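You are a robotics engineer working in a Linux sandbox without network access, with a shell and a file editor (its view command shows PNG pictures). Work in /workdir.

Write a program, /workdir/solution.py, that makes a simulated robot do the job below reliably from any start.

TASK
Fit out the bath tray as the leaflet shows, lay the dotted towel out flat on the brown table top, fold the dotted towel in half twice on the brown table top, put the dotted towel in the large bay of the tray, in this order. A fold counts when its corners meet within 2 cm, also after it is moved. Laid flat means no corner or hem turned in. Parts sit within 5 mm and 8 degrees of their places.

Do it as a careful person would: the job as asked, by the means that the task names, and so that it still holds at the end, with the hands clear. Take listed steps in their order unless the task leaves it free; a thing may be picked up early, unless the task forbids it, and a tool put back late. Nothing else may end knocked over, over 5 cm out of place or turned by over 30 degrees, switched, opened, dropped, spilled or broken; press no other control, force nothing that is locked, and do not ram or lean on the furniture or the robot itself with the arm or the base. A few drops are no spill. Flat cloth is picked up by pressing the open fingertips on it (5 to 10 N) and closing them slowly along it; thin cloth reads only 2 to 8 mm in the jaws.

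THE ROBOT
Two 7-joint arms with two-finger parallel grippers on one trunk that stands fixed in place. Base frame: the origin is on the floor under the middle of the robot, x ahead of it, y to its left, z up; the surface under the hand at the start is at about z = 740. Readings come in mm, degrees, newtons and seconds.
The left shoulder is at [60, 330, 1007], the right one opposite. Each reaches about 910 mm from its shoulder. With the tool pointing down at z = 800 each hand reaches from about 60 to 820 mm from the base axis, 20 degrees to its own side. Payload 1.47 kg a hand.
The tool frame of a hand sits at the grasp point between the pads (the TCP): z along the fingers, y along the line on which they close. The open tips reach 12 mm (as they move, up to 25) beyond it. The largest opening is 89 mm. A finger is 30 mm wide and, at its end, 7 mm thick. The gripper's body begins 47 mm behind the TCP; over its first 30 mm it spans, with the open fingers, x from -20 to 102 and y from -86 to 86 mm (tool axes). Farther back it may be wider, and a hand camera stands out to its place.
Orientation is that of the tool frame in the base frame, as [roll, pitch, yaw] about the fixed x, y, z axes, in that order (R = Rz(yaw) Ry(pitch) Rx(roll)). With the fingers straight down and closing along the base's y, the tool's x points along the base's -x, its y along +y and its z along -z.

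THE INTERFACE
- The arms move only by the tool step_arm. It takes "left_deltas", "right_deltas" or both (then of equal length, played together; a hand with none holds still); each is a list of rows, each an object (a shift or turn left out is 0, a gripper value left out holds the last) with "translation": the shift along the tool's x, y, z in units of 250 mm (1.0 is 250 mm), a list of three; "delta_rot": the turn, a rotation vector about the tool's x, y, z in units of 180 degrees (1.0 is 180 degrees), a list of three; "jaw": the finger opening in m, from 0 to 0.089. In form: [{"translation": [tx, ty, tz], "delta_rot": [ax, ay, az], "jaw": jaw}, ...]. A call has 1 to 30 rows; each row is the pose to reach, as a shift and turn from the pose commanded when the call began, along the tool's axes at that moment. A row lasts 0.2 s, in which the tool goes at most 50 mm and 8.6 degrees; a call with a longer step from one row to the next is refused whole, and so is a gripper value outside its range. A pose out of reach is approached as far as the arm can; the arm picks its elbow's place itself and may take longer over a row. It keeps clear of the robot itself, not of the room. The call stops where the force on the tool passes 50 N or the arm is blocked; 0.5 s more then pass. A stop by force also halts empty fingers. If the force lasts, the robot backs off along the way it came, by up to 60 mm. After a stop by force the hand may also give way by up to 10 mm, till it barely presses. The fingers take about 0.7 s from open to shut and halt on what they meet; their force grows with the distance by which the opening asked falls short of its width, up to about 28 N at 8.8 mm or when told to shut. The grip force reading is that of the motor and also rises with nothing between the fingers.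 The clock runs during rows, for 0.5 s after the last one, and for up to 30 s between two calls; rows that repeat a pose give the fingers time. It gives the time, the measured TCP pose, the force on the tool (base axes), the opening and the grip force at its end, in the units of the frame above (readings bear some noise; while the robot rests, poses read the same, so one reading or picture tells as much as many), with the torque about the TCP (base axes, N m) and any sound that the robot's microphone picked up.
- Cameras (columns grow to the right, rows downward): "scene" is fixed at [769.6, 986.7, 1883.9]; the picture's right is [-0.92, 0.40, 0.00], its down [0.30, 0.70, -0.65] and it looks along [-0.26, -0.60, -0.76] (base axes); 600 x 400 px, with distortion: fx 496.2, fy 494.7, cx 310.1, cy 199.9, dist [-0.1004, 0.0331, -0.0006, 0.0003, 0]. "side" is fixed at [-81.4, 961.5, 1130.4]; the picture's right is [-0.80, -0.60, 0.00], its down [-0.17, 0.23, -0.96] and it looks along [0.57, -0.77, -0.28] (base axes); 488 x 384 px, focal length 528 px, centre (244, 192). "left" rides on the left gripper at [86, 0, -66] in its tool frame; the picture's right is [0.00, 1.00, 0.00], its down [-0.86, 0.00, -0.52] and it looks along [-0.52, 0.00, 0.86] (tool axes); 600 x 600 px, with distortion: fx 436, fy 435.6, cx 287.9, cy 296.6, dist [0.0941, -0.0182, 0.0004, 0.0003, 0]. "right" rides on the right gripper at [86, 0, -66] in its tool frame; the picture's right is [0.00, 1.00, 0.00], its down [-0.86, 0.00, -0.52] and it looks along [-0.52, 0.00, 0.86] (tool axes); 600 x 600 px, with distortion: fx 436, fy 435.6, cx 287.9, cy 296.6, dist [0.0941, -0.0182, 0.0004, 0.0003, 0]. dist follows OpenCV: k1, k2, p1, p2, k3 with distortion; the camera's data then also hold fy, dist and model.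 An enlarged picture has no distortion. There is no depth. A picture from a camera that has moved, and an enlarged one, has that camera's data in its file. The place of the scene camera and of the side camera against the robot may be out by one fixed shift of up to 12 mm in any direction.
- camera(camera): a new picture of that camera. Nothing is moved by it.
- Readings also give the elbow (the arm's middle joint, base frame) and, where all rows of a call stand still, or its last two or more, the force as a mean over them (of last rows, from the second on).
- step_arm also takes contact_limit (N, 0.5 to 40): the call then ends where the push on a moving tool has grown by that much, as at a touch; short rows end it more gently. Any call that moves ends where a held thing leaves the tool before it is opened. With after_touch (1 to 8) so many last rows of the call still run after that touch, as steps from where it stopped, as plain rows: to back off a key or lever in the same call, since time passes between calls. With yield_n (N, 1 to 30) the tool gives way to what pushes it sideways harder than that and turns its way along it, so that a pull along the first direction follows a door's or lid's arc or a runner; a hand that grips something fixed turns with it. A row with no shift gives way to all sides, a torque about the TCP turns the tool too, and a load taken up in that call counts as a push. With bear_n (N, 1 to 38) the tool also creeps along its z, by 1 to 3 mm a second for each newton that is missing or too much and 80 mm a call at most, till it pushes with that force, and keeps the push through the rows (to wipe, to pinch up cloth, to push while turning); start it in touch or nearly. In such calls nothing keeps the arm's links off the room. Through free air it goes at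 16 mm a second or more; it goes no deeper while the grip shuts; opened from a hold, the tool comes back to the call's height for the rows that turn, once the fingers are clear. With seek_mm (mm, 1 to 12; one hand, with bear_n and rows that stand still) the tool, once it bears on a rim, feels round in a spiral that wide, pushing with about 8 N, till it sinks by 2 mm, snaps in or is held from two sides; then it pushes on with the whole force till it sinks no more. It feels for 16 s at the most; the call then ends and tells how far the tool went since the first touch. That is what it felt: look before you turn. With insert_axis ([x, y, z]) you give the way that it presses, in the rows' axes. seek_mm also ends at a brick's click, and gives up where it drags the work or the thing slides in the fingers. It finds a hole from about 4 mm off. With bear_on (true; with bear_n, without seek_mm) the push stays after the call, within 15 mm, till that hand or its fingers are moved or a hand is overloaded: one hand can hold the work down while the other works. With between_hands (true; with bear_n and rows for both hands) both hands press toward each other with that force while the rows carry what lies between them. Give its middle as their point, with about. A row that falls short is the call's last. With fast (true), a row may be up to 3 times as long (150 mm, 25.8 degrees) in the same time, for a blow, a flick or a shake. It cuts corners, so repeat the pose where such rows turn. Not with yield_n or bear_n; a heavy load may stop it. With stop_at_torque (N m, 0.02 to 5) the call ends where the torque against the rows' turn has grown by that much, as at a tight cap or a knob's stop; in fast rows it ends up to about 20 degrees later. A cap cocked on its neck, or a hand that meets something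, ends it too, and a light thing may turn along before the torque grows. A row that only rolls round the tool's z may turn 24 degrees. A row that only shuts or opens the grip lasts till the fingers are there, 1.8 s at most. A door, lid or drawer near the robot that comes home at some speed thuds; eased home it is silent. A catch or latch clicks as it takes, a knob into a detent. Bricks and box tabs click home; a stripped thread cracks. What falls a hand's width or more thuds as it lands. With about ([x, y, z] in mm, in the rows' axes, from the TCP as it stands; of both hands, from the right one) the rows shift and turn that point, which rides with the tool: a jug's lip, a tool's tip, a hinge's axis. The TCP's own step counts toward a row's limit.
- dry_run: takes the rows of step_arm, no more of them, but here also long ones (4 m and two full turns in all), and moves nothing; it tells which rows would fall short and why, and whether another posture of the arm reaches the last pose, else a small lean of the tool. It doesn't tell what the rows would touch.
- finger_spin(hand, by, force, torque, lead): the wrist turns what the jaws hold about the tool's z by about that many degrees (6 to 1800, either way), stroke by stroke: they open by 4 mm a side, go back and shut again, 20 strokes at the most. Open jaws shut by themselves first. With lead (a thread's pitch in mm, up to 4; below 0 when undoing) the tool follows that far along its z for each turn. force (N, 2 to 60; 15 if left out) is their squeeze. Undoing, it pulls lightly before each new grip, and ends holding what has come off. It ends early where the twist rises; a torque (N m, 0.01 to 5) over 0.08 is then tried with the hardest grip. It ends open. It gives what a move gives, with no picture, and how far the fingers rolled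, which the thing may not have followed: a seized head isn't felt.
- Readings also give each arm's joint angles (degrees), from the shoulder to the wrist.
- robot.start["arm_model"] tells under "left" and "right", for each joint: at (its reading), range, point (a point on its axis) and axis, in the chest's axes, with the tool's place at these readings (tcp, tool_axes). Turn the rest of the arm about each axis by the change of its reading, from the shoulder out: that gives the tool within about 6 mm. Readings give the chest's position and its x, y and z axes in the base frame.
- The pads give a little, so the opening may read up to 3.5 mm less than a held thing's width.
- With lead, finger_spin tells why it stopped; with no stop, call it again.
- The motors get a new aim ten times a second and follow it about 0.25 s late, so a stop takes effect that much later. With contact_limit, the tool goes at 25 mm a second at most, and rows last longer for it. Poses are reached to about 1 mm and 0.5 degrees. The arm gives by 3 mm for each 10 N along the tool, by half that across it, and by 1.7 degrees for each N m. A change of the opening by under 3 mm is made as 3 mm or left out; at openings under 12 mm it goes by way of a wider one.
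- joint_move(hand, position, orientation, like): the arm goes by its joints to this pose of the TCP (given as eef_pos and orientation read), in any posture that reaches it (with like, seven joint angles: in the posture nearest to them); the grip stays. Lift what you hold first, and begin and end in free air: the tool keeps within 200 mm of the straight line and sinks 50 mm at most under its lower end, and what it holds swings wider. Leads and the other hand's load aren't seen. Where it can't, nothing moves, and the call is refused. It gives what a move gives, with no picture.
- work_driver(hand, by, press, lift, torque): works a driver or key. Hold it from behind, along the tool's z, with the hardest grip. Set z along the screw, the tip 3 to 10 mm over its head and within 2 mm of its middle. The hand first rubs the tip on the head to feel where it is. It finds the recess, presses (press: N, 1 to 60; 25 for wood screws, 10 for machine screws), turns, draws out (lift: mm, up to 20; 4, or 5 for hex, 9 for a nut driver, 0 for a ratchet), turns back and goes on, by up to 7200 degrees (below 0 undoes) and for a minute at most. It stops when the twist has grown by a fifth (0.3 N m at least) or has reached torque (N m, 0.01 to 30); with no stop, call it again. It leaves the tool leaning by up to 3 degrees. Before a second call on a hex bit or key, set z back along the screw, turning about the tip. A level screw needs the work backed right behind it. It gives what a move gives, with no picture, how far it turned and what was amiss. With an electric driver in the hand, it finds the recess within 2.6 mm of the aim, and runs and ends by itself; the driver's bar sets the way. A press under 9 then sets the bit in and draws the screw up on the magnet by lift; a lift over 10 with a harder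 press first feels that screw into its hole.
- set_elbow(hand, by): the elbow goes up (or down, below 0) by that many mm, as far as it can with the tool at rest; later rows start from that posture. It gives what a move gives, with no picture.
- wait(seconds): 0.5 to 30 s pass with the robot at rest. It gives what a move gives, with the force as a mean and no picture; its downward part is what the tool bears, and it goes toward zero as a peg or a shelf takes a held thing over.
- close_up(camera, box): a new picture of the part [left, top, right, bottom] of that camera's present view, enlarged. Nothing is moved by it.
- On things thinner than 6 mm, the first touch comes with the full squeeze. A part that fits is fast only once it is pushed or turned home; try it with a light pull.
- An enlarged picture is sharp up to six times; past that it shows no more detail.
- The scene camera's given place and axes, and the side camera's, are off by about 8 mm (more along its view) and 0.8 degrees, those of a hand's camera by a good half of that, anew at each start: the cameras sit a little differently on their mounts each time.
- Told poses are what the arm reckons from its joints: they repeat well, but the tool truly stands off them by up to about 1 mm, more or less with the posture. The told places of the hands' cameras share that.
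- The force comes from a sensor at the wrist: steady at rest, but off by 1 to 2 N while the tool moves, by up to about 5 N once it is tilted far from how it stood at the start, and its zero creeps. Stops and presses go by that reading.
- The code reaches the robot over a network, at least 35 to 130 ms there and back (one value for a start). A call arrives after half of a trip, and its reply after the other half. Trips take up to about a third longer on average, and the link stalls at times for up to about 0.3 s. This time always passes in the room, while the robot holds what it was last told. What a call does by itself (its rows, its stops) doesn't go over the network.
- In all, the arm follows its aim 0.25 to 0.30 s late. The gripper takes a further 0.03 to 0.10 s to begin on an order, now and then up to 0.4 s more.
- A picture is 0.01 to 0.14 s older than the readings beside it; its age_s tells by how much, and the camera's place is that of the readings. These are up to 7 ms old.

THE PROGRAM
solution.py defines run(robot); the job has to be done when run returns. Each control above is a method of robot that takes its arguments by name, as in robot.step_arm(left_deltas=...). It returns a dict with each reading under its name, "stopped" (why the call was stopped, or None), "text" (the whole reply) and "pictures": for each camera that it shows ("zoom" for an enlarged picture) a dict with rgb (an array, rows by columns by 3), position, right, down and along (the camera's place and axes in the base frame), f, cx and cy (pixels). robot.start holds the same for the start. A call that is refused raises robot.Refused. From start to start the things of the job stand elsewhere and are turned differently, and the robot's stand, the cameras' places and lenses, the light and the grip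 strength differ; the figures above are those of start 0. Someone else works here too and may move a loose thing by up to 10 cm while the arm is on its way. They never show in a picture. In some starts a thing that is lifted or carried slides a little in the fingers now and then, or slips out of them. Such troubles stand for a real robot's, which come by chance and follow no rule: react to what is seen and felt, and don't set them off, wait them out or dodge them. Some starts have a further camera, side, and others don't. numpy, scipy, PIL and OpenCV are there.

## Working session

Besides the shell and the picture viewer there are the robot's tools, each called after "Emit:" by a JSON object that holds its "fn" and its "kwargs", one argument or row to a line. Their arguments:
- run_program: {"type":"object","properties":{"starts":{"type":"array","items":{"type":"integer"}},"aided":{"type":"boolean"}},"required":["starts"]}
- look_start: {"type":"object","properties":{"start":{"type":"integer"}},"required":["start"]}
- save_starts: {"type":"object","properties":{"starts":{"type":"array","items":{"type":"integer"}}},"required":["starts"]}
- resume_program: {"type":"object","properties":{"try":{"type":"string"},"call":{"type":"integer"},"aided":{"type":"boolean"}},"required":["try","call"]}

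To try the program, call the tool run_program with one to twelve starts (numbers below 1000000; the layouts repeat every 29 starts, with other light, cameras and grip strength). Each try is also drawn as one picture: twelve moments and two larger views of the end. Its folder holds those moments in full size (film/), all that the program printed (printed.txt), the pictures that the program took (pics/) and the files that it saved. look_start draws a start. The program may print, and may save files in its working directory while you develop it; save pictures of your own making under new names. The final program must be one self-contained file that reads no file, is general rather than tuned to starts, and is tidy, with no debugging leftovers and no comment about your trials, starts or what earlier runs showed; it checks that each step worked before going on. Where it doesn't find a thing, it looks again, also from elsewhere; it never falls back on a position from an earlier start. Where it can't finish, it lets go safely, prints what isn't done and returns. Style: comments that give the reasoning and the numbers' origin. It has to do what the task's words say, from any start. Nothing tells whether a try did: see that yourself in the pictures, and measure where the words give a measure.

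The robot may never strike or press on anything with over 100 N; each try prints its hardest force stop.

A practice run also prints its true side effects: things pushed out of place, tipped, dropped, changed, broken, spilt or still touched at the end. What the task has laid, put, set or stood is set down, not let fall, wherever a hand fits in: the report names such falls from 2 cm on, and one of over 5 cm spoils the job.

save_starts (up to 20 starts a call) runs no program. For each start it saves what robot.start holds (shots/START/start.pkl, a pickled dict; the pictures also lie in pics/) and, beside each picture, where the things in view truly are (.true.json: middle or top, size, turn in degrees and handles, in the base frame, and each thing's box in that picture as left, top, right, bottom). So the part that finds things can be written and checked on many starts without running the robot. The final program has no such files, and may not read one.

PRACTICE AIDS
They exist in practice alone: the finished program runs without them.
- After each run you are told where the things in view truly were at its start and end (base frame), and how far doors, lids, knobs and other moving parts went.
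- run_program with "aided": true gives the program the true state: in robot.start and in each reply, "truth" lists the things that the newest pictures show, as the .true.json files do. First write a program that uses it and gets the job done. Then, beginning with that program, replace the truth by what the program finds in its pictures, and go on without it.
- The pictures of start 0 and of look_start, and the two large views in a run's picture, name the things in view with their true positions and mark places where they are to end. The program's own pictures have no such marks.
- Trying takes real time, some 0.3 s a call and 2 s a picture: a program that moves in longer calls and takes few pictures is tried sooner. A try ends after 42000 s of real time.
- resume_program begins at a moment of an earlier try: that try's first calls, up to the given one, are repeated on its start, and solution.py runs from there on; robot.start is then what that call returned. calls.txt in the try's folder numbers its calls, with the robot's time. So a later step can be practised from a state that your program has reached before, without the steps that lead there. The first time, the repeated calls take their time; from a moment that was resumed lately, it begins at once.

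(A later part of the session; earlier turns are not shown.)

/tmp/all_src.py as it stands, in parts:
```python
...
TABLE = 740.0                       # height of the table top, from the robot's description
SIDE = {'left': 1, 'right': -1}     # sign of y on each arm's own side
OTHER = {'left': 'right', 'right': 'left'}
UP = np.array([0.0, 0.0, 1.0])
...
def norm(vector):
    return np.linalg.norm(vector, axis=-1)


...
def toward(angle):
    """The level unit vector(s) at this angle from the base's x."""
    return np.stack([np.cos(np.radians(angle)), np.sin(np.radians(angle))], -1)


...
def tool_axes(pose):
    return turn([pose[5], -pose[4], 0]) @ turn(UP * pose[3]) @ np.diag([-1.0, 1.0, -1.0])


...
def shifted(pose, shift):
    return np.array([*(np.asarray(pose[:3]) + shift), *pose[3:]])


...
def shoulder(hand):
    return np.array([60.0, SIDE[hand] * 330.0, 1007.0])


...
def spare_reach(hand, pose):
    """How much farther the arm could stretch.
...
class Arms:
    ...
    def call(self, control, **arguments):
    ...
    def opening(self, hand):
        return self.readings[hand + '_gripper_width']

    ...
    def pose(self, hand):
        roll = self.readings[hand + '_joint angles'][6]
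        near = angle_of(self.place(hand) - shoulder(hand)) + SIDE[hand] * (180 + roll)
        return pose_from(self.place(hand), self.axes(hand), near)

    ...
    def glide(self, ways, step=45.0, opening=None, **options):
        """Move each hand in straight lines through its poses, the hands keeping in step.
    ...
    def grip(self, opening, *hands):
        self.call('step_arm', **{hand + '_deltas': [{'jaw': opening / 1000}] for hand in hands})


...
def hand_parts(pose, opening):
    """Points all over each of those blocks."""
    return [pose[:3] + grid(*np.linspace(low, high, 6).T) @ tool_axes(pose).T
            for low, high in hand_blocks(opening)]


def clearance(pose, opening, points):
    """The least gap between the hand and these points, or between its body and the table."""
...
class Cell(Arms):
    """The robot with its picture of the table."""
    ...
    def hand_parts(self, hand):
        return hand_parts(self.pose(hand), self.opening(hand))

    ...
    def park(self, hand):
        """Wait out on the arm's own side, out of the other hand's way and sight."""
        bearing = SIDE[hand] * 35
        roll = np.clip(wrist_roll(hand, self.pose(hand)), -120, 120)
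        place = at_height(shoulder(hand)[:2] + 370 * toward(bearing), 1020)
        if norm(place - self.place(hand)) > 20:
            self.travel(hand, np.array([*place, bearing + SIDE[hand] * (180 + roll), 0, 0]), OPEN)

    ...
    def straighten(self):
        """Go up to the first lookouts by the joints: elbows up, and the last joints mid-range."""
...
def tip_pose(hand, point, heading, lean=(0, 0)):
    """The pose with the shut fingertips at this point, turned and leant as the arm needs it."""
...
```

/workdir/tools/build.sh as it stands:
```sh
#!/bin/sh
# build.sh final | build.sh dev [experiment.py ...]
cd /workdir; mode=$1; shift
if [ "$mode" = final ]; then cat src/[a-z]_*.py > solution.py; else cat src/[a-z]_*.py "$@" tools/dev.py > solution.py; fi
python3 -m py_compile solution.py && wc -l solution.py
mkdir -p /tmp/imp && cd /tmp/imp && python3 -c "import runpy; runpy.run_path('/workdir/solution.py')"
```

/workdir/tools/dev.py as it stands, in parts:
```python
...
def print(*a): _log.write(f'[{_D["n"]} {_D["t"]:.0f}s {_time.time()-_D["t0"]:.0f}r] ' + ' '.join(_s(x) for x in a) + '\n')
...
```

View /tmp/v/a.png

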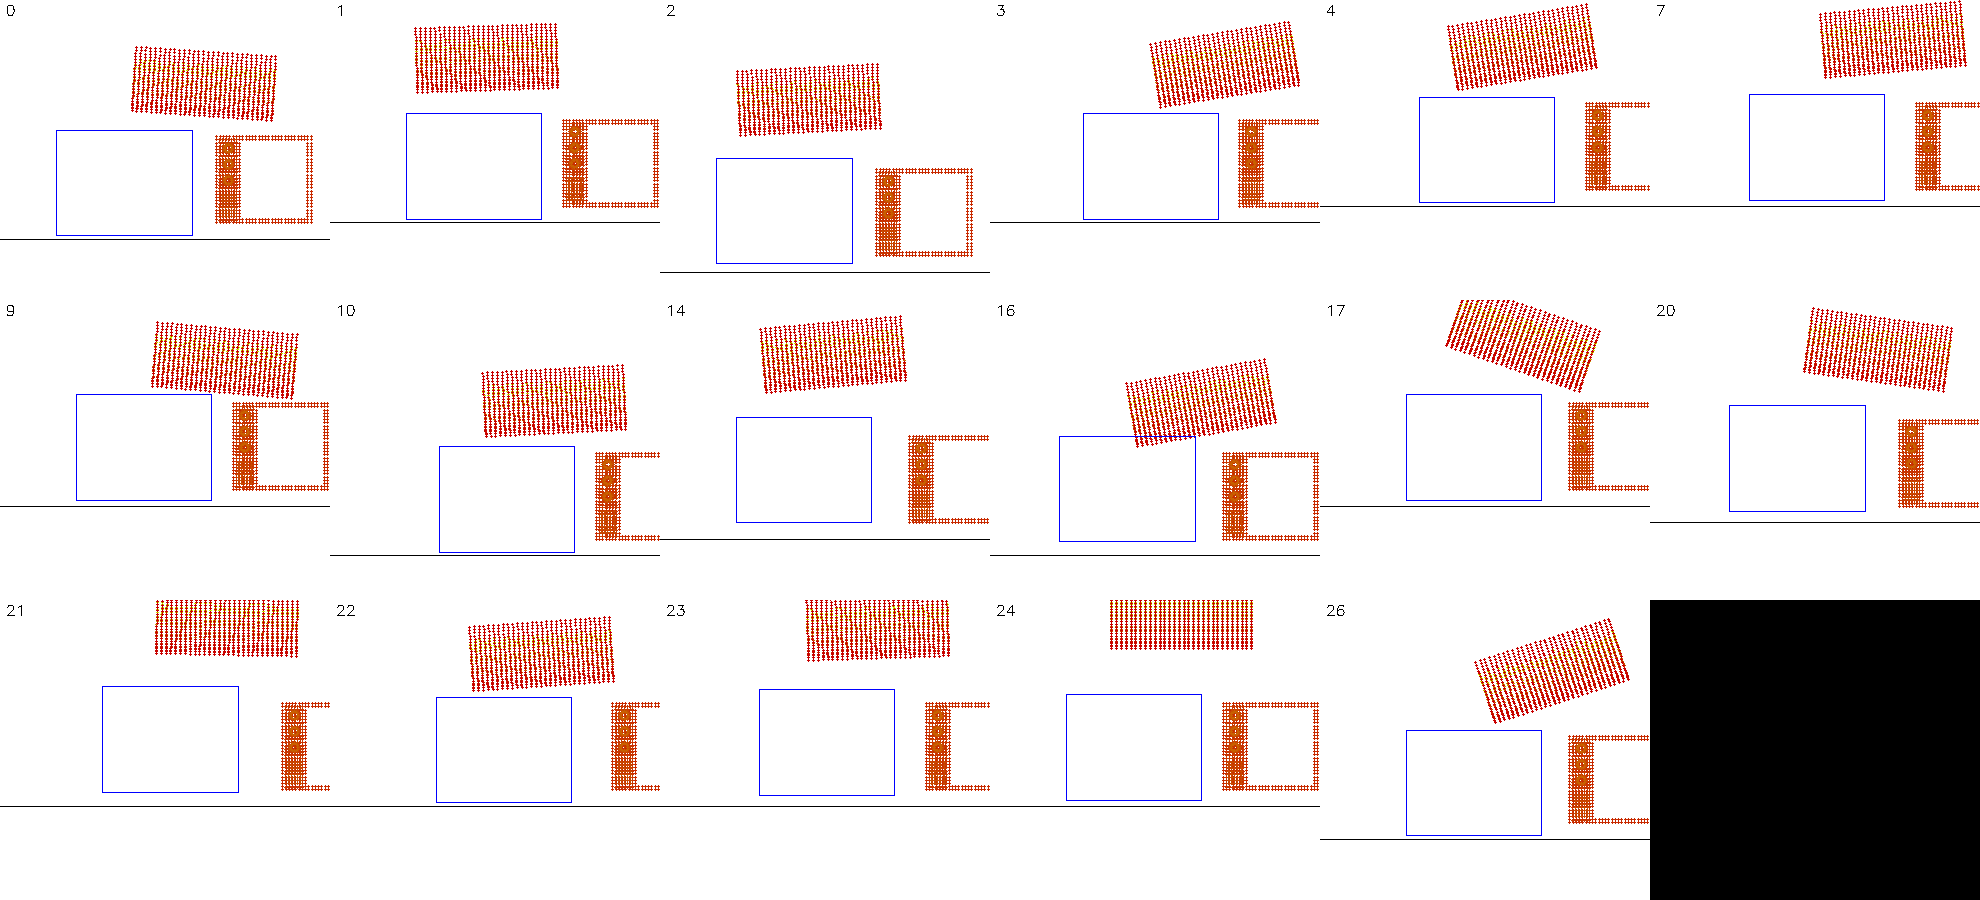

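```bash
cd /workdir && cat > exp/k1.py <<'EOF'


def run(robot):
    cell = Cell(robot); cell.straighten()
    def gaps(P):
        W = {h: (p[:3] - 247 * tool_axes(p)[:, 2]) for h, p in P.items()}
        return min(norm((np.linspace(W[h], shoulder(h)) - W[OTHER[h]])[:, :2]).min() for h in SIDE), clearance(P['left'], cell.opening('left'), np.vstack(hand_parts(P['right'], cell.opening('right'))))
    rec = []
    for xn, y, z, end in ((215, 350, 130, 0), (300, 340, 130, 0), (405, 280, 130, 0), (405, 200, 130, 0), (405, -100, 130, 1), (300, -30, 130, 1), (215, -10, 130, 1), (255, -170, 130, 1)):
        pl, pr = np.array([xn + 138, y, TABLE + z]), np.array([xn + 20, y + (5 if not end else -5), TABLE + z])
        L = lambda a: tip_pose('left', pl, 180, (0, -a)); R = lambda a: tip_pose('right', pr, -45 if end else 45, (0, a))
        if not rec: cell.glide({'left': L(45)}, opening=0); cell.glide({'right': [np.array([330, -100, 1000, -30, 0, 0]), R(0)]}, opening=50)
        cell.glide({'left': L(25 if end else 45), 'right': R(35 if end else 0)})
        if end: cell.grip(0, 'right'); cell.grip(30, 'left'); cell.glide({'left': L(0)})
        for a in range(40 - 10 * end, -1, -5):
            want = {'right': R(a)} if end else {'left': L(a)}
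            s = cell.glide(want, contact_limit=4); P = {h: cell.pose(h) for h in SIDE}; h = next(iter(want))
            off = abs(P[h] - want[h]).max()
            print('K', xn, y, end, a, 'off', off, gaps(P), s or '', [cell.readings[k + '_elbow'] for k in SIDE]); rec.append({k: v for k, v in cell.readings.items() if k != 'pictures'})
            if s or off > 2.5: print('TXT', cell.readings['text'][:300]); break
        cell.glide({'left': L(25 if end else 45), 'right': R(35 if end else 0)})
    _pickle.dump(rec, open('rec.pkl', 'wb'))
    cell.glide({'left': np.array([380, 560, 1000, 180, 0, -10])}); cell.glide({'right': tip_pose('right', np.array([330, 250, TABLE]), 45)})
    for d in range(690, 745, 6):
        p = np.array([*shoulder('right')[:2] + d * toward(68), TABLE + 24, 45, 0, 0]); t = cell.readings['time_s']; s = cell.glide({'right': p}); print('K reach', d, spare_reach('right', p), cell.pose('right') - p, s or '', cell.readings['time_s'] - t)
EOF
tools/build.sh dev exp/k1.py
```

```text
2246 solution.py
```

Emit:
{"fn": "run_program", "kwargs": {
  "starts": [21],
  "aided": true
}}

```text
start 21: the program ran to its end; ended at 145 s after 110 calls; force stops 0; side effects: none; picture: runs/028_start21/film.png
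truly, at the start (base frame, mm): bottle stand middle [484.0, 80.0, 765.0], turned -175.0 degrees; small shampoo bottle middle [597.0, 446.0, 785.0], turned 161.0 degrees; small conditioner bottle middle [593.0, 334.0, 785.0], turned 106.0 degrees; small body wash bottle middle [463.0, 275.0, 785.0], turned -165.0 degrees; blue soap dish middle [790.0, 138.0, 765.0], turned 160.0 degrees; yuzu soap middle [623.0, 179.0, 753.0], turned 59.0 degrees; dotted towel middle [593.0, -70.0, 760.0], its own corners [[623.0, -70.0, 741.0], [693.0, -141.0, 749.0], [520.0, -51.0, 752.0], [427.0, -26.0, 741.0]], 25% lying open; brown table top top [740.0, -150.0, 740.0], turned -90.0 degrees; large bay of the tray top [575.0, -480.0, 746.0], turned -90.0 degrees; cypress bath tray middle [575.0, -450.0, 761.0], turned -90.0 degrees
truly, at the end (base frame, mm): bottle stand middle [484.0, 80.0, 765.0], turned -175.0 degrees; small shampoo bottle middle [597.0, 446.0, 785.0], turned 161.0 degrees; small conditioner bottle middle [593.0, 334.0, 785.0], turned 106.0 degrees; small body wash bottle middle [463.0, 275.0, 785.0], turned -165.0 degrees; blue soap dish middle [790.0, 138.0, 765.0], turned 160.0 degrees; yuzu soap middle [623.0, 179.0, 753.0], turned 59.0 degrees; dotted towel middle [593.0, -70.0, 760.0], its own corners [[623.0, -70.0, 741.0], [693.0, -141.0, 749.0], [520.0, -51.0, 752.0], [427.0, -26.0, 741.0]], 25% lying open; brown table top top [740.0, -150.0, 740.0], turned -90.0 degrees; large bay of the tray top [575.0, -480.0, 746.0], turned -90.0 degrees
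```

```bash
cd /workdir && grep -E "K |TXT|Error|END" runs/028_start21/log.txt | cut -c1-230
```

```text
[8 21s 39r] K 215 350 0 40 off 0.6 [89.7,0.0]  [[43.0,329.0,1303.9],[174.0,-88.2,1136.9]]
[9 22s 40r] K 215 350 0 35 off 0.5 [83.1,0.1]  [[32.0,322.1,1303.0],[174.0,-88.2,1136.9]]
[10 23s 42r] K 215 350 0 30 off 0.4 [74.8,0.0]  [[17.0,313.9,1301.2],[174.0,-88.2,1136.9]]
[11 24s 44r] K 215 350 0 25 off 1.0 [66.2,0.0]  [[-0.1,304.0,1297.1],[174.0,-88.2,1136.9]]
[12 25s 46r] K 215 350 0 20 off 1.0 [55.6,0.0]  [[-7.1,298.0,1295.1],[174.0,-88.2,1136.9]]
[13 27s 50r] K 215 350 0 15 off 0.4 [44.5,0.0]  [[-49.8,447.0,1257.1],[174.0,-88.2,1136.9]]
[14 28s 52r] K 215 350 0 10 off 0.4 [33.6,0.0]  [[-49.0,507.1,1219.9],[174.0,-88.2,1136.9]]
[15 29s 55r] K 215 350 0 5 off 0.4 [19.5,0.0]  [[-26.0,566.1,1167.9],[174.0,-88.2,1136.9]]
[16 31s 58r] K 215 350 0 0 off 0.5 [6.3,0.0]  [[21.1,610.9,1096.9],[173.8,-87.0,1136.0]]
[19 35s 69r] K 300 340 0 40 off 1.0 [119.8,3.0]  [[33.0,626.1,1010.8],[196.9,-92.1,1121.9]]
[20 36s 71r] K 300 340 0 35 off 0.6 [110.5,0.0]  [[37.1,626.0,1027.9],[196.9,-92.1,1121.9]]
[21 37s 72r] K 300 340 0 30 off 0.8 [101.1,0.0]  [[45.0,625.0,1040.2],[196.9,-92.1,1121.9]]
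[22 38s 74r] K 300 340 0 25 off 0.5 [88.1,0.0]  [[52.2,623.0,1059.9],[195.9,-91.9,1122.1]]
[23 39s 76r] K 300 340 0 20 off 0.3 [77.0,0.0]  [[58.1,619.0,1076.9],[195.9,-91.9,1122.1]]
[24 40s 78r] K 300 340 0 15 off 0.6 [62.7,0.0]  [[66.0,614.8,1091.9],[195.9,-91.9,1122.1]]
[25 41s 80r] K 300 340 0 10 off 0.8 [47.3,0.0]  [[75.1,608.1,1112.0],[195.9,-91.9,1122.1]]
[26 42s 82r] K 300 340 0 5 off 0.6 [32.9,0.0]  [[84.0,601.0,1128.1],[197.0,-91.8,1121.8]]
[27 42s 83r] K 300 340 0 0 off 0.8 [17.2,0.0]  [[95.9,592.9,1141.0],[195.9,-91.9,1122.1]]
[30 47s 93r] K 405 280 0 40 off 0.7 [146.5,0.0]  [[151.9,613.1,1025.0],[231.0,-114.0,1120.9]]
[31 48s 95r] K 405 280 0 35 off 0.8 [133.5,0.0]  [[156.9,608.8,1045.1],[231.1,-114.0,1119.9]]
[32 49s 96r] K 405 280 0 30 off 0.7 [120.0,0.0]  [[164.0,603.0,1063.2],[231.0,-113.8,1121.1]]
[33 50s 98r] K 405 280 0 25 off 0.5 [105.8,0.0]  [[171.1,597.1,1076.9],[231.1,-113.9,1119.9]]
[34 51s 100r] K 405 280 0 20 off 0.7 [90.8,0.0]  [[177.9,589.0,1093.9],[231.0,-114.2,1120.9]]
[35 52s 102r] K 405 280 0 15 off 0.9 [74.2,0.0]  [[184.0,580.0,1111.0],[230.9,-114.1,1120.0]]
[36 53s 104r] K 405 280 0 10 off 0.9 [57.1,0.0]  [[192.9,568.0,1127.1],[230.9,-115.0,1121.0]]
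[37 54s 106r] K 405 280 0 5 off 0.6 [40.4,0.0]  [[200.0,558.1,1137.0],[231.0,-113.9,1119.8]]
[38 55s 108r] K 405 280 0 0 off 0.6 [22.5,0.0]  [[209.7,543.1,1150.8],[231.0,-113.9,1119.8]]
[41 60s 119r] K 405 200 0 40 off 0.7 [158.2,0.0]  [[186.1,597.8,1033.0],[243.9,-178.1,1184.9]]
[42 60s 122r] K 405 200 0 35 off 0.8 [143.0,0.0]  [[194.0,592.0,1054.2],[243.9,-178.1,1184.9]]
[43 61s 125r] K 405 200 0 30 off 1.0 [129.7,0.0]  [[202.2,584.2,1068.2],[243.9,-178.1,1184.9]]
[44 62s 128r] K 405 200 0 25 off 1.1 [112.2,0.0]  [[209.1,575.2,1087.1],[244.0,-179.0,1185.2]]
[45 63s 132r] K 405 200 0 20 off 1.0 [96.8,0.0]  [[218.1,563.1,1104.9],[243.9,-177.9,1185.0]]
[46 64s 135r] K 405 200 0 15 off 0.8 [79.5,0.0]  [[222.9,551.0,1120.8],[243.9,-177.9,1185.0]]
[47 65s 137r] K 405 200 0 10 off 0.8 [61.8,0.0]  [[231.9,538.1,1133.0],[243.9,-177.9,1185.0]]
[48 66s 139r] K 405 200 0 5 off 1.3 [42.1,0.0]  [[239.0,521.0,1148.8],[243.9,-178.9,1185.1]]
[49 67s 143r] K 405 200 0 0 off 1.0 [26.3,0.0]  [[254.0,513.2,1140.0],[243.9,-177.9,1184.9]]
[55 79s 184r] K 405 -100 1 30 off 0.7 [205.0,3.8]  [[341.0,300.0,1101.0],[59.0,-296.2,1302.9]]
[56 80s 187r] K 405 -100 1 25 off 0.7 [188.4,0.0]  [[341.0,300.7,1101.0],[59.0,-293.1,1302.0]]
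[57 81s 190r] K 405 -100 1 20 off 0.7 [171.8,0.0]  [[341.0,300.0,1101.2],[57.9,-290.8,1302.0]]
[58 82s 193r] K 405 -100 1 15 off 0.5 [154.5,0.0]  [[341.0,300.0,1101.2],[59.8,-290.2,1301.9]]
[59 83s 196r] K 405 -100 1 10 off 0.4 [135.6,0.0]  [[341.0,300.0,1101.2],[65.0,-290.0,1301.9]]
[60 84s 199r] K 405 -100 1 5 off 0.6 [117.0,0.0]  [[341.0,300.0,1101.2],[76.0,-291.8,1302.2]]
[61 85s 202r] K 405 -100 1 0 off 1.0 [102.0,0.0]  [[341.1,300.8,1101.0],[84.1,-294.0,1302.0]]
[67 92s 221r] K 300 -30 1 30 off 0.7 [183.1,0.0]  [[323.9,380.2,1136.1],[-45.0,-275.1,1280.1]]
[68 93s 223r] K 300 -30 1 25 off 0.5 [169.3,0.0]  [[323.9,380.2,1136.1],[-45.9,-270.1,1279.0]]
[69 94s 225r] K 300 -30 1 20 off 0.8 [151.6,0.0]  [[323.9,380.2,1136.1],[-44.8,-262.9,1277.9]]
[70 95s 227r] K 300 -30 1 15 off 0.4 [137.9,0.0]  [[323.9,380.2,1136.1],[-44.2,-257.9,1276.0]]
[71 95s 229r] K 300 -30 1 10 off 0.6 [117.9,0.0]  [[323.9,380.2,1136.1],[-37.1,-250.0,1277.0]]
[72 96s 231r] K 300 -30 1 5 off 1.0 [102.4,0.0]  [[323.9,380.2,1136.1],[-37.9,-238.0,1272.9]]
[73 97s 233r] K 300 -30 1 0 off 1.2 [85.1,0.0]  [[323.9,380.2,1136.1],[-30.1,-230.0,1272.1]]
[79 104s 255r] K 215 -10 1 30 off 0.5 [182.9,0.0]  [[307.1,411.9,1152.0],[-126.9,-314.0,1238.1]]
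[80 105s 258r] K 215 -10 1 25 off 0.3 [166.6,0.0]  [[307.0,411.0,1153.0],[-123.1,-305.1,1240.0]]
[81 106s 260r] K 215 -10 1 20 off 0.3 [152.9,0.0]  [[307.0,411.0,1153.0],[-121.9,-296.1,1240.1]]
[82 107s 263r] K 215 -10 1 15 off 0.4 [137.8,0.0]  [[307.0,411.0,1153.0],[-121.9,-282.7,1238.2]]
[83 108s 265r] K 215 -10 1 10 off 0.9 [121.5,0.0]  [[307.0,411.0,1153.0],[-115.2,-272.0,1241.0]]
[84 109s 268r] K 215 -10 1 5 off 1.0 [108.5,0.0]  [[307.0,411.0,1153.0],[-110.9,-262.0,1240.9]]
[85 110s 271r] K 215 -10 1 0 off 0.8 [92.4,0.0]  [[306.0,411.0,1153.0],[-104.0,-250.0,1242.0]]
[91 119s 299r] K 255 -170 1 30 off 0.4 [224.1,9.9]  [[335.1,299.9,1117.9],[-133.0,-292.0,1230.1]]
[92 120s 301r] K 255 -170 1 25 off 0.7 [204.8,3.8]  [[335.1,299.9,1117.9],[-133.9,-289.9,1229.1]]
[93 121s 304r] K 255 -170 1 20 off 0.3 [188.9,0.0]  [[335.1,299.9,1117.9],[-140.1,-284.0,1222.8]]
[94 122s 306r] K 255 -170 1 15 off 0.5 [172.8,0.0]  [[335.1,299.9,1117.9],[-138.0,-279.9,1223.1]]
[95 122s 308r] K 255 -170 1 10 off 0.3 [154.8,0.0]  [[335.1,299.9,1117.9],[-137.1,-276.0,1224.0]]
[96 123s 310r] K 255 -170 1 5 off 0.3 [141.9,0.0]  [[335.1,299.9,1117.9],[-136.9,-267.9,1222.1]]
[97 124s 312r] K 255 -170 1 0 off 0.9 [128.1,0.0]  [[335.1,299.9,1117.9],[-133.1,-262.1,1222.9]]
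[101 136s 335r] K reach 690 35.0 [0.1,0.4,0.4,0.2,0.0,-0.0]  1.3
[102 137s 337r] K reach 696 29.0 [-0.0,-0.5,0.8,-0.4,0.1,0.1]  0.8
[103 138s 339r] K reach 702 23.0 [0.0,0.2,-0.5,0.1,-0.0,0.0]  0.9
[104 139s 341r] K reach 708 17.0 [0.3,-0.3,0.1,0.1,0.1,0.1]  1.1
[105 140s 343r] K reach 714 11.0 [0.0,0.2,0.5,0.1,-0.0,0.0]  0.8
[106 140s 344r] K reach 720 5.0 [-0.3,-0.1,-0.4,0.1,-0.0,0.0]  0.9
[107 142s 347r] K reach 726 -1.0 [1.0,-0.9,0.2,-0.5,0.1,0.4]  1.7
[108 143s 349r] K reach 732 -7.0 [-2.3,-5.7,0.1,-0.4,0.1,0.5]  0.9
[109 144s 351r] K reach 738 -13.0 [-4.4,-11.3,0.3,-0.4,0.1,0.5]  0.9
[110 145s 352r] K reach 744 -19.0 [-6.6,-16.2,0.6,-0.4,0.1,0.7]  0.9
[110 145s 352r] END
```

```bash
cd /workdir && cat > exp/k2.py <<'EOF'


def run(robot):
    cell = Cell(robot)
    def go(tag, ways, **k):
        t = cell.readings['time_s']; s = cell.glide(ways, **k)
        print('K', tag, 'off', [abs(cell.pose(h) - np.atleast_2d(w)[-1]).max() for h, w in ways.items()], s or '', [cell.readings[k + '_elbow'] for k in SIDE], cell.readings['time_s'] - t)
    for xn, y in ((215, 350), (405, 250)):
        L, R = tip_pose('left', np.array([xn + 138, y, TABLE + 130]), 180), tip_pose('right', np.array([xn + 20, y, TABLE + 130]), 45)
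        up = lambda p: shifted(p, 140 * UP)
        cell.straighten(); cell.park('left'); go('r', {'right': [up(R), R]}, opening=0); go('near first', {'left': [up(L), L]})
        cell.straighten(); go('l', {'left': [up(L), L]}, opening=0); go('far first, stay rows', {'right': [up(R), R], 'left': [L, L]}, opening=50)
        cell.straighten(); go('l', {'left': [up(L), L]}, opening=0); cell.call('set_elbow', hand='left', by=-170); go('far first, set elbow', {'right': [up(R), R]}, opening=50)
EOF
tools/build.sh dev exp/k2.py
```

```text
2234 solution.py
```

Emit:
{"fn": "run_program", "kwargs": {
  "starts": [21],
  "aided": true
}}

```text
start 21: the program ran to its end; ended at 18 s after 6 calls; force stops 0; side effects: none; picture: runs/029_start21/film.png
truly, at the start (base frame, mm): bottle stand middle [484.0, 80.0, 765.0], turned -175.0 degrees; small shampoo bottle middle [597.0, 446.0, 785.0], turned 161.0 degrees; small conditioner bottle middle [593.0, 334.0, 785.0], turned 106.0 degrees; small body wash bottle middle [463.0, 275.0, 785.0], turned -165.0 degrees; blue soap dish middle [790.0, 138.0, 765.0], turned 160.0 degrees; yuzu soap middle [623.0, 179.0, 753.0], turned 59.0 degrees; dotted towel middle [593.0, -70.0, 760.0], its own corners [[623.0, -70.0, 741.0], [693.0, -141.0, 749.0], [520.0, -51.0, 752.0], [427.0, -26.0, 741.0]], 25% lying open; brown table top top [740.0, -150.0, 740.0], turned -90.0 degrees; large bay of the tray top [575.0, -480.0, 746.0], turned -90.0 degrees; cypress bath tray middle [575.0, -450.0, 761.0], turned -90.0 degrees
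truly, at the end (base frame, mm): bottle stand middle [484.0, 80.0, 765.0], turned -175.0 degrees; small shampoo bottle middle [597.0, 446.0, 785.0], turned 161.0 degrees; small conditioner bottle middle [593.0, 334.0, 785.0], turned 106.0 degrees; small body wash bottle middle [463.0, 275.0, 785.0], turned -165.0 degrees; blue soap dish middle [790.0, 138.0, 765.0], turned 160.0 degrees; yuzu soap middle [623.0, 179.0, 753.0], turned 59.0 degrees; dotted towel middle [593.0, -70.0, 760.0], its own corners [[623.0, -70.0, 741.0], [693.0, -141.0, 749.0], [520.0, -51.0, 752.0], [427.0, -26.0, 741.0]], 25% lying open; brown table top top [740.0, -150.0, 740.0], turned -90.0 degrees; large bay of the tray top [575.0, -480.0, 746.0], turned -90.0 degrees
EXC
```

```bash
cd /workdir && grep -E "K |TXT|Error|Trouble|END" runs/029_start21/log.txt | cut -c1-230
```

```text
    raise Trouble(f'{control} was refused: {refusal}') from refusal
<run_path>.Trouble: step_arm was refused: row 1 steps farther than a row can; nothing moved
[5 18s 50r] END
```

```bash
cd /workdir && cut -c1-260 runs/029_start21/log.txt | head -14
```

```text
[1 1s 4r]   . step_ l3 [442.9,132.3,1099.4,0.1,0.0,-0.0] F[-0.1,-0.2,-0.5] w88.8 g0 q[40,-9,-11,105,-2,84,-151] r3 [408.3,-216.8,1099.5,0.1,0.0,-0.1] F[0.0,-0.1,-0.4] w88.8 g0 q[79,-34,-44,115,-22,90,-140]
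[2 5s 12r]   . joint l0 [461.9,330.7,1128.4,179.9,20.0,-0.0] F[0.0,-0.4,-0.1] w88.8 g0 q[-33,-34,24,124,18,68,-15]
[3 8s 21r]   . joint r0 [462.1,-330.2,1128.8,-180.1,19.8,-0.0] F[0.1,0.0,-0.5] w88.8 g0 q[-33,-34,24,124,18,68,-15]
[4 11s 30r]   . step_ l8 [363.5,541.5,1021.1,214.9,0.2,0.0] F[0.2,-0.1,-0.2] w88.8 g0 q[-50,-22,13,129,5,72,-5]
[5 18s 49r]   . step_ r30 [256.5,285.0,1043.6,23.4,2.3,1.8] F[0.0,-0.1,-0.1] w0.0 g13 q[47,46,56,52,-39,94,-116]
[5 18s 50r] Traceback (most recent call last):
  File "solution.py", line 142, in call
    reply = getattr(self.robot, control)(**arguments)
           ~~~~~~~~~~~~^^
Refused: row 1 steps farther than a row can; nothing moved
```

```bash
cd /workdir && sed -i "s/((215, 350), (405, 250))/((215, 320), (405, 230))/; s/up = lambda p: shifted(p, 140 \* UP)/up = lambda p: shifted(p, 70 * UP)/; s/TABLE + 130/TABLE + 110/g" exp/k2.py && tools/build.sh dev exp/k2.py
```

```text
2234 solution.py
```

Emit:
{"fn": "run_program", "kwargs": {
  "starts": [21],
  "aided": true
}}

```text
start 21: the program ran to its end; ended at 17 s after 6 calls; force stops 0; side effects: none; picture: runs/030_start21/film.png
truly, at the start (base frame, mm): bottle stand middle [484.0, 80.0, 765.0], turned -175.0 degrees; small shampoo bottle middle [597.0, 446.0, 785.0], turned 161.0 degrees; small conditioner bottle middle [593.0, 334.0, 785.0], turned 106.0 degrees; small body wash bottle middle [463.0, 275.0, 785.0], turned -165.0 degrees; blue soap dish middle [790.0, 138.0, 765.0], turned 160.0 degrees; yuzu soap middle [623.0, 179.0, 753.0], turned 59.0 degrees; dotted towel middle [593.0, -70.0, 760.0], its own corners [[623.0, -70.0, 741.0], [693.0, -141.0, 749.0], [520.0, -51.0, 752.0], [427.0, -26.0, 741.0]], 25% lying open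; brown table top top [740.0, -150.0, 740.0], turned -90.0 degrees; large bay of the tray top [575.0, -480.0, 746.0], turned -90.0 degrees; cypress bath tray middle [575.0, -450.0, 761.0], turned -90.0 degrees
truly, at the end (base frame, mm): bottle stand middle [484.0, 80.0, 765.0], turned -175.0 degrees; small shampoo bottle middle [597.0, 446.0, 785.0], turned 161.0 degrees; small conditioner bottle middle [593.0, 334.0, 785.0], turned 106.0 degrees; small body wash bottle middle [463.0, 275.0, 785.0], turned -165.0 degrees; blue soap dish middle [790.0, 138.0, 765.0], turned 160.0 degrees; yuzu soap middle [623.0, 179.0, 753.0], turned 59.0 degrees; dotted towel middle [593.0, -70.0, 760.0], its own corners [[623.0, -70.0, 741.0], [693.0, -141.0, 749.0], [520.0, -51.0, 752.0], [427.0, -26.0, 741.0]], 25% lying open; brown table top top [740.0, -150.0, 740.0], turned -90.0 degrees; large bay of the tray top [575.0, -480.0, 746.0], turned -90.0 degrees
EXC
```

```bash
cd /workdir && grep -E "K |TXT|Error|Trouble|END" runs/030_start21/log.txt | cut -c1-230
```

```text
    raise Trouble(f'{control} was refused: {refusal}') from refusal
<run_path>.Trouble: step_arm was refused: row 1 steps farther than a row can; nothing moved
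[5 17s 50r] END
```

```bash
cd /workdir && cut -c1-260 runs/030_start21/log.txt | sed -n 4,5p; tail -3 runs/030_start21/calls.txt | cut -c1-400; grep -h "refused" runs/027_*/log.txt | cut -c1-150 | head; grep -h -A1 -E " [lr]30 " runs/027_start87/log.txt | cut -c1-130 | head -8
```

```text
[4 10s 28r]   . step_ l8 [363.6,542.8,1020.3,215.1,0.3,-0.3] F[-0.3,-0.1,0.3] w88.8 g0 q[-50,-22,13,129,5,72,-5]
[5 17s 49r]   . step_ r30 [263.0,239.9,967.1,17.6,2.4,-0.1] F[0.0,-0.1,0.0] w0.0 g13 q[32,38,57,80,-35,78,-107]
3 8.2 s joint_move
4 10.5 s step_arm
5 16.9 s step_arm
[241 540s 1862r]   . step_ r30 [543.3,-301.9,1021.0,-68.4,4.2,4.3] F[-0.3,-0.1,0.2] w88.7 g0 q[-103,8,108,112,-4,66,-105]
[242 543s 1870r]   . step_ r12 [563.0,176.0,903.0,-61.9,4.0,3.7] F[0.1,-0.5,0.7] w88.7 g0 q[-116,-59,136,50,38,77,-86]
--
[315 718s 3599r]   . step_ l30 [557.2,396.6,793.0,300.1,4.4,-7.5] F[-0.6,-0.3,0.0] w2.4 g27 q[-81,73,84,118,-74,69,154] r30 [557.6
[316 720s 3626r]   . step_ l2 [594.8,391.0,771.3,301.0,0.2,0.1] F[-0.8,-0.6,0.9] w2.4 g27 q[-67,72,79,107,-75,75,157] r2 [595.9,80
--
[397 922s 5033r]   . step_ r30 [628.5,-279.8,1006.7,-269.4,-0.1,-0.0] F[0.1,-0.5,-0.3] w3.7 g28 q[9,19,-4,86,2,75,94]
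[398 925s 5087r]   . step_ r14 [408.6,-281.0,785.4,-269.4,-0.1,-0.0] F[-0.2,-0.7,0.7] w3.7 g28 q[11,0,-3,153,0,28,97]
```

```bash
cd /workdir && sed -i "s/((215, 320), (405, 230))/((265, 320), (405, 230))/" exp/k2.py && tools/build.sh dev exp/k2.py
```

```text
2234 solution.py
```

Emit:
{"fn": "run_program", "kwargs": {
  "starts": [21],
  "aided": true
}}

```text
start 21: the program ran to its end; ended at 25 s after 9 calls; force stops 0; side effects: none; picture: runs/031_start21/film.png
truly, at the start (base frame, mm): bottle stand middle [484.0, 80.0, 765.0], turned -175.0 degrees; small shampoo bottle middle [597.0, 446.0, 785.0], turned 161.0 degrees; small conditioner bottle middle [593.0, 334.0, 785.0], turned 106.0 degrees; small body wash bottle middle [463.0, 275.0, 785.0], turned -165.0 degrees; blue soap dish middle [790.0, 138.0, 765.0], turned 160.0 degrees; yuzu soap middle [623.0, 179.0, 753.0], turned 59.0 degrees; dotted towel middle [593.0, -70.0, 760.0], its own corners [[623.0, -70.0, 741.0], [693.0, -141.0, 749.0], [520.0, -51.0, 752.0], [427.0, -26.0, 741.0]], 25% lying open; brown table top top [740.0, -150.0, 740.0], turned -90.0 degrees; large bay of the tray top [575.0, -480.0, 746.0], turned -90.0 degrees; cypress bath tray middle [575.0, -450.0, 761.0], turned -90.0 degrees
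truly, at the end (base frame, mm): bottle stand middle [484.0, 80.0, 765.0], turned -175.0 degrees; small shampoo bottle middle [597.0, 446.0, 785.0], turned 161.0 degrees; small conditioner bottle middle [593.0, 334.0, 785.0], turned 106.0 degrees; small body wash bottle middle [463.0, 275.0, 785.0], turned -165.0 degrees; blue soap dish middle [790.0, 138.0, 765.0], turned 160.0 degrees; yuzu soap middle [623.0, 179.0, 753.0], turned 59.0 degrees; dotted towel middle [593.0, -70.0, 760.0], its own corners [[623.0, -70.0, 741.0], [693.0, -141.0, 749.0], [520.0, -51.0, 752.0], [427.0, -26.0, 741.0]], 25% lying open; brown table top top [740.0, -150.0, 740.0], turned -90.0 degrees; large bay of the tray top [575.0, -480.0, 746.0], turned -90.0 degrees
EXC
```

```bash
cd /workdir && grep -E "K |TXT|Error|Trouble|END" runs/031_start21/log.txt | cut -c1-230
```

```text
[6 19s 48r] K r off [1.3]  [[29.9,276.0,1298.0],[212.1,-101.1,1120.9]] 8.4
[7 23s 58r] K near first off [57.7]  [[66.0,579.8,1169.0],[212.1,-101.1,1120.9]] 3.9
    raise Trouble(f'{control} was refused: {refusal}') from refusal
<run_path>.Trouble: joint_move was refused: it found no way there; nothing moved
[8 25s 64r] END
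```

```bash
cd /workdir && cut -c1-290 runs/031_start21/log.txt | sed -n 4,10p; grep -E " \. " runs/028_start21/log.txt | sed -n 16,17p\;27p\;38p | cut -c1-200
```

```text
[4 10s 26r]   . step_ l8 [363.4,542.9,1020.3,215.1,0.4,-0.2] F[0.2,-0.1,0.1] w88.8 g0 q[-50,-22,13,129,5,72,-5]
[5 17s 43r]   . step_ r30 [296.3,279.2,956.5,31.0,1.3,-0.0] F[0.0,-0.2,0.1] w0.0 g13 q[41,50,54,62,-40,85,-124]
[6 19s 48r]   . step_ r4 [283.7,319.6,873.9,45.1,0.1,0.1] F[-0.4,-0.4,-0.4] w0.0 g13 q[48,61,51,54,-44,81,-138]
[6 19s 48r] K r off [1.3]  [[29.9,276.0,1298.0],[212.1,-101.1,1120.9]] 8.4
[7 23s 58r]   . step_ l8 [401.8,319.3,932.0,179.9,-0.2,0.1] F[0.0,0.0,0.5] w88.8 g0 q[81,-61,-62,140,-51,84,46]
[7 23s 58r] K near first off [57.7]  [[66.0,579.8,1169.0],[212.1,-101.1,1120.9]] 3.9
[8 25s 63r]   . step_ l6 [402.0,319.4,1016.2,179.9,-0.1,0.0] F[0.2,0.3,0.0] w88.8 g0 q[96,-75,-52,128,-53,108,55] r6 [284.0,319.5,979.0,44.9,0.1,0.1] F[-0.3,-0.6,-0.6] w88.8 g0 q[63,64,48,21,-43,101,-146]
[16 31s 58r]   . step_ l1 [353.2,350.5,894.7,180.1,-0.2,0.1] F[0.3,-0.7,0.1] w0.0 g13 q[73,-77,-63,151,-60,91,47]
[17 33s 64r]   . step_ l6 [352.1,366.3,892.5,179.9,0.2,-44.6] F[0.4,-0.2,0.6] w0.0 g13 q[56,-97,-81,144,-46,84,22] r6 [234.6,353.5,894.9,44.7,0.7,4.0] F[-0.1,-0.2,-0.1] w50.2 g0 q[58,56,38,53,-32,75,-
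[27 42s 83r]   . step_ l1 [438.8,340.0,894.4,180.1,-0.1,-0.0] F[0.1,0.4,0.0] w0.0 g13 q[87,-66,-73,136,-61,84,46]
[38 55s 108r]   . step_ l1 [543.0,279.8,894.9,179.8,-0.3,0.0] F[-0.1,-0.1,0.3] w0.0 g13 q[114,-62,-85,115,-62,83,47]
```

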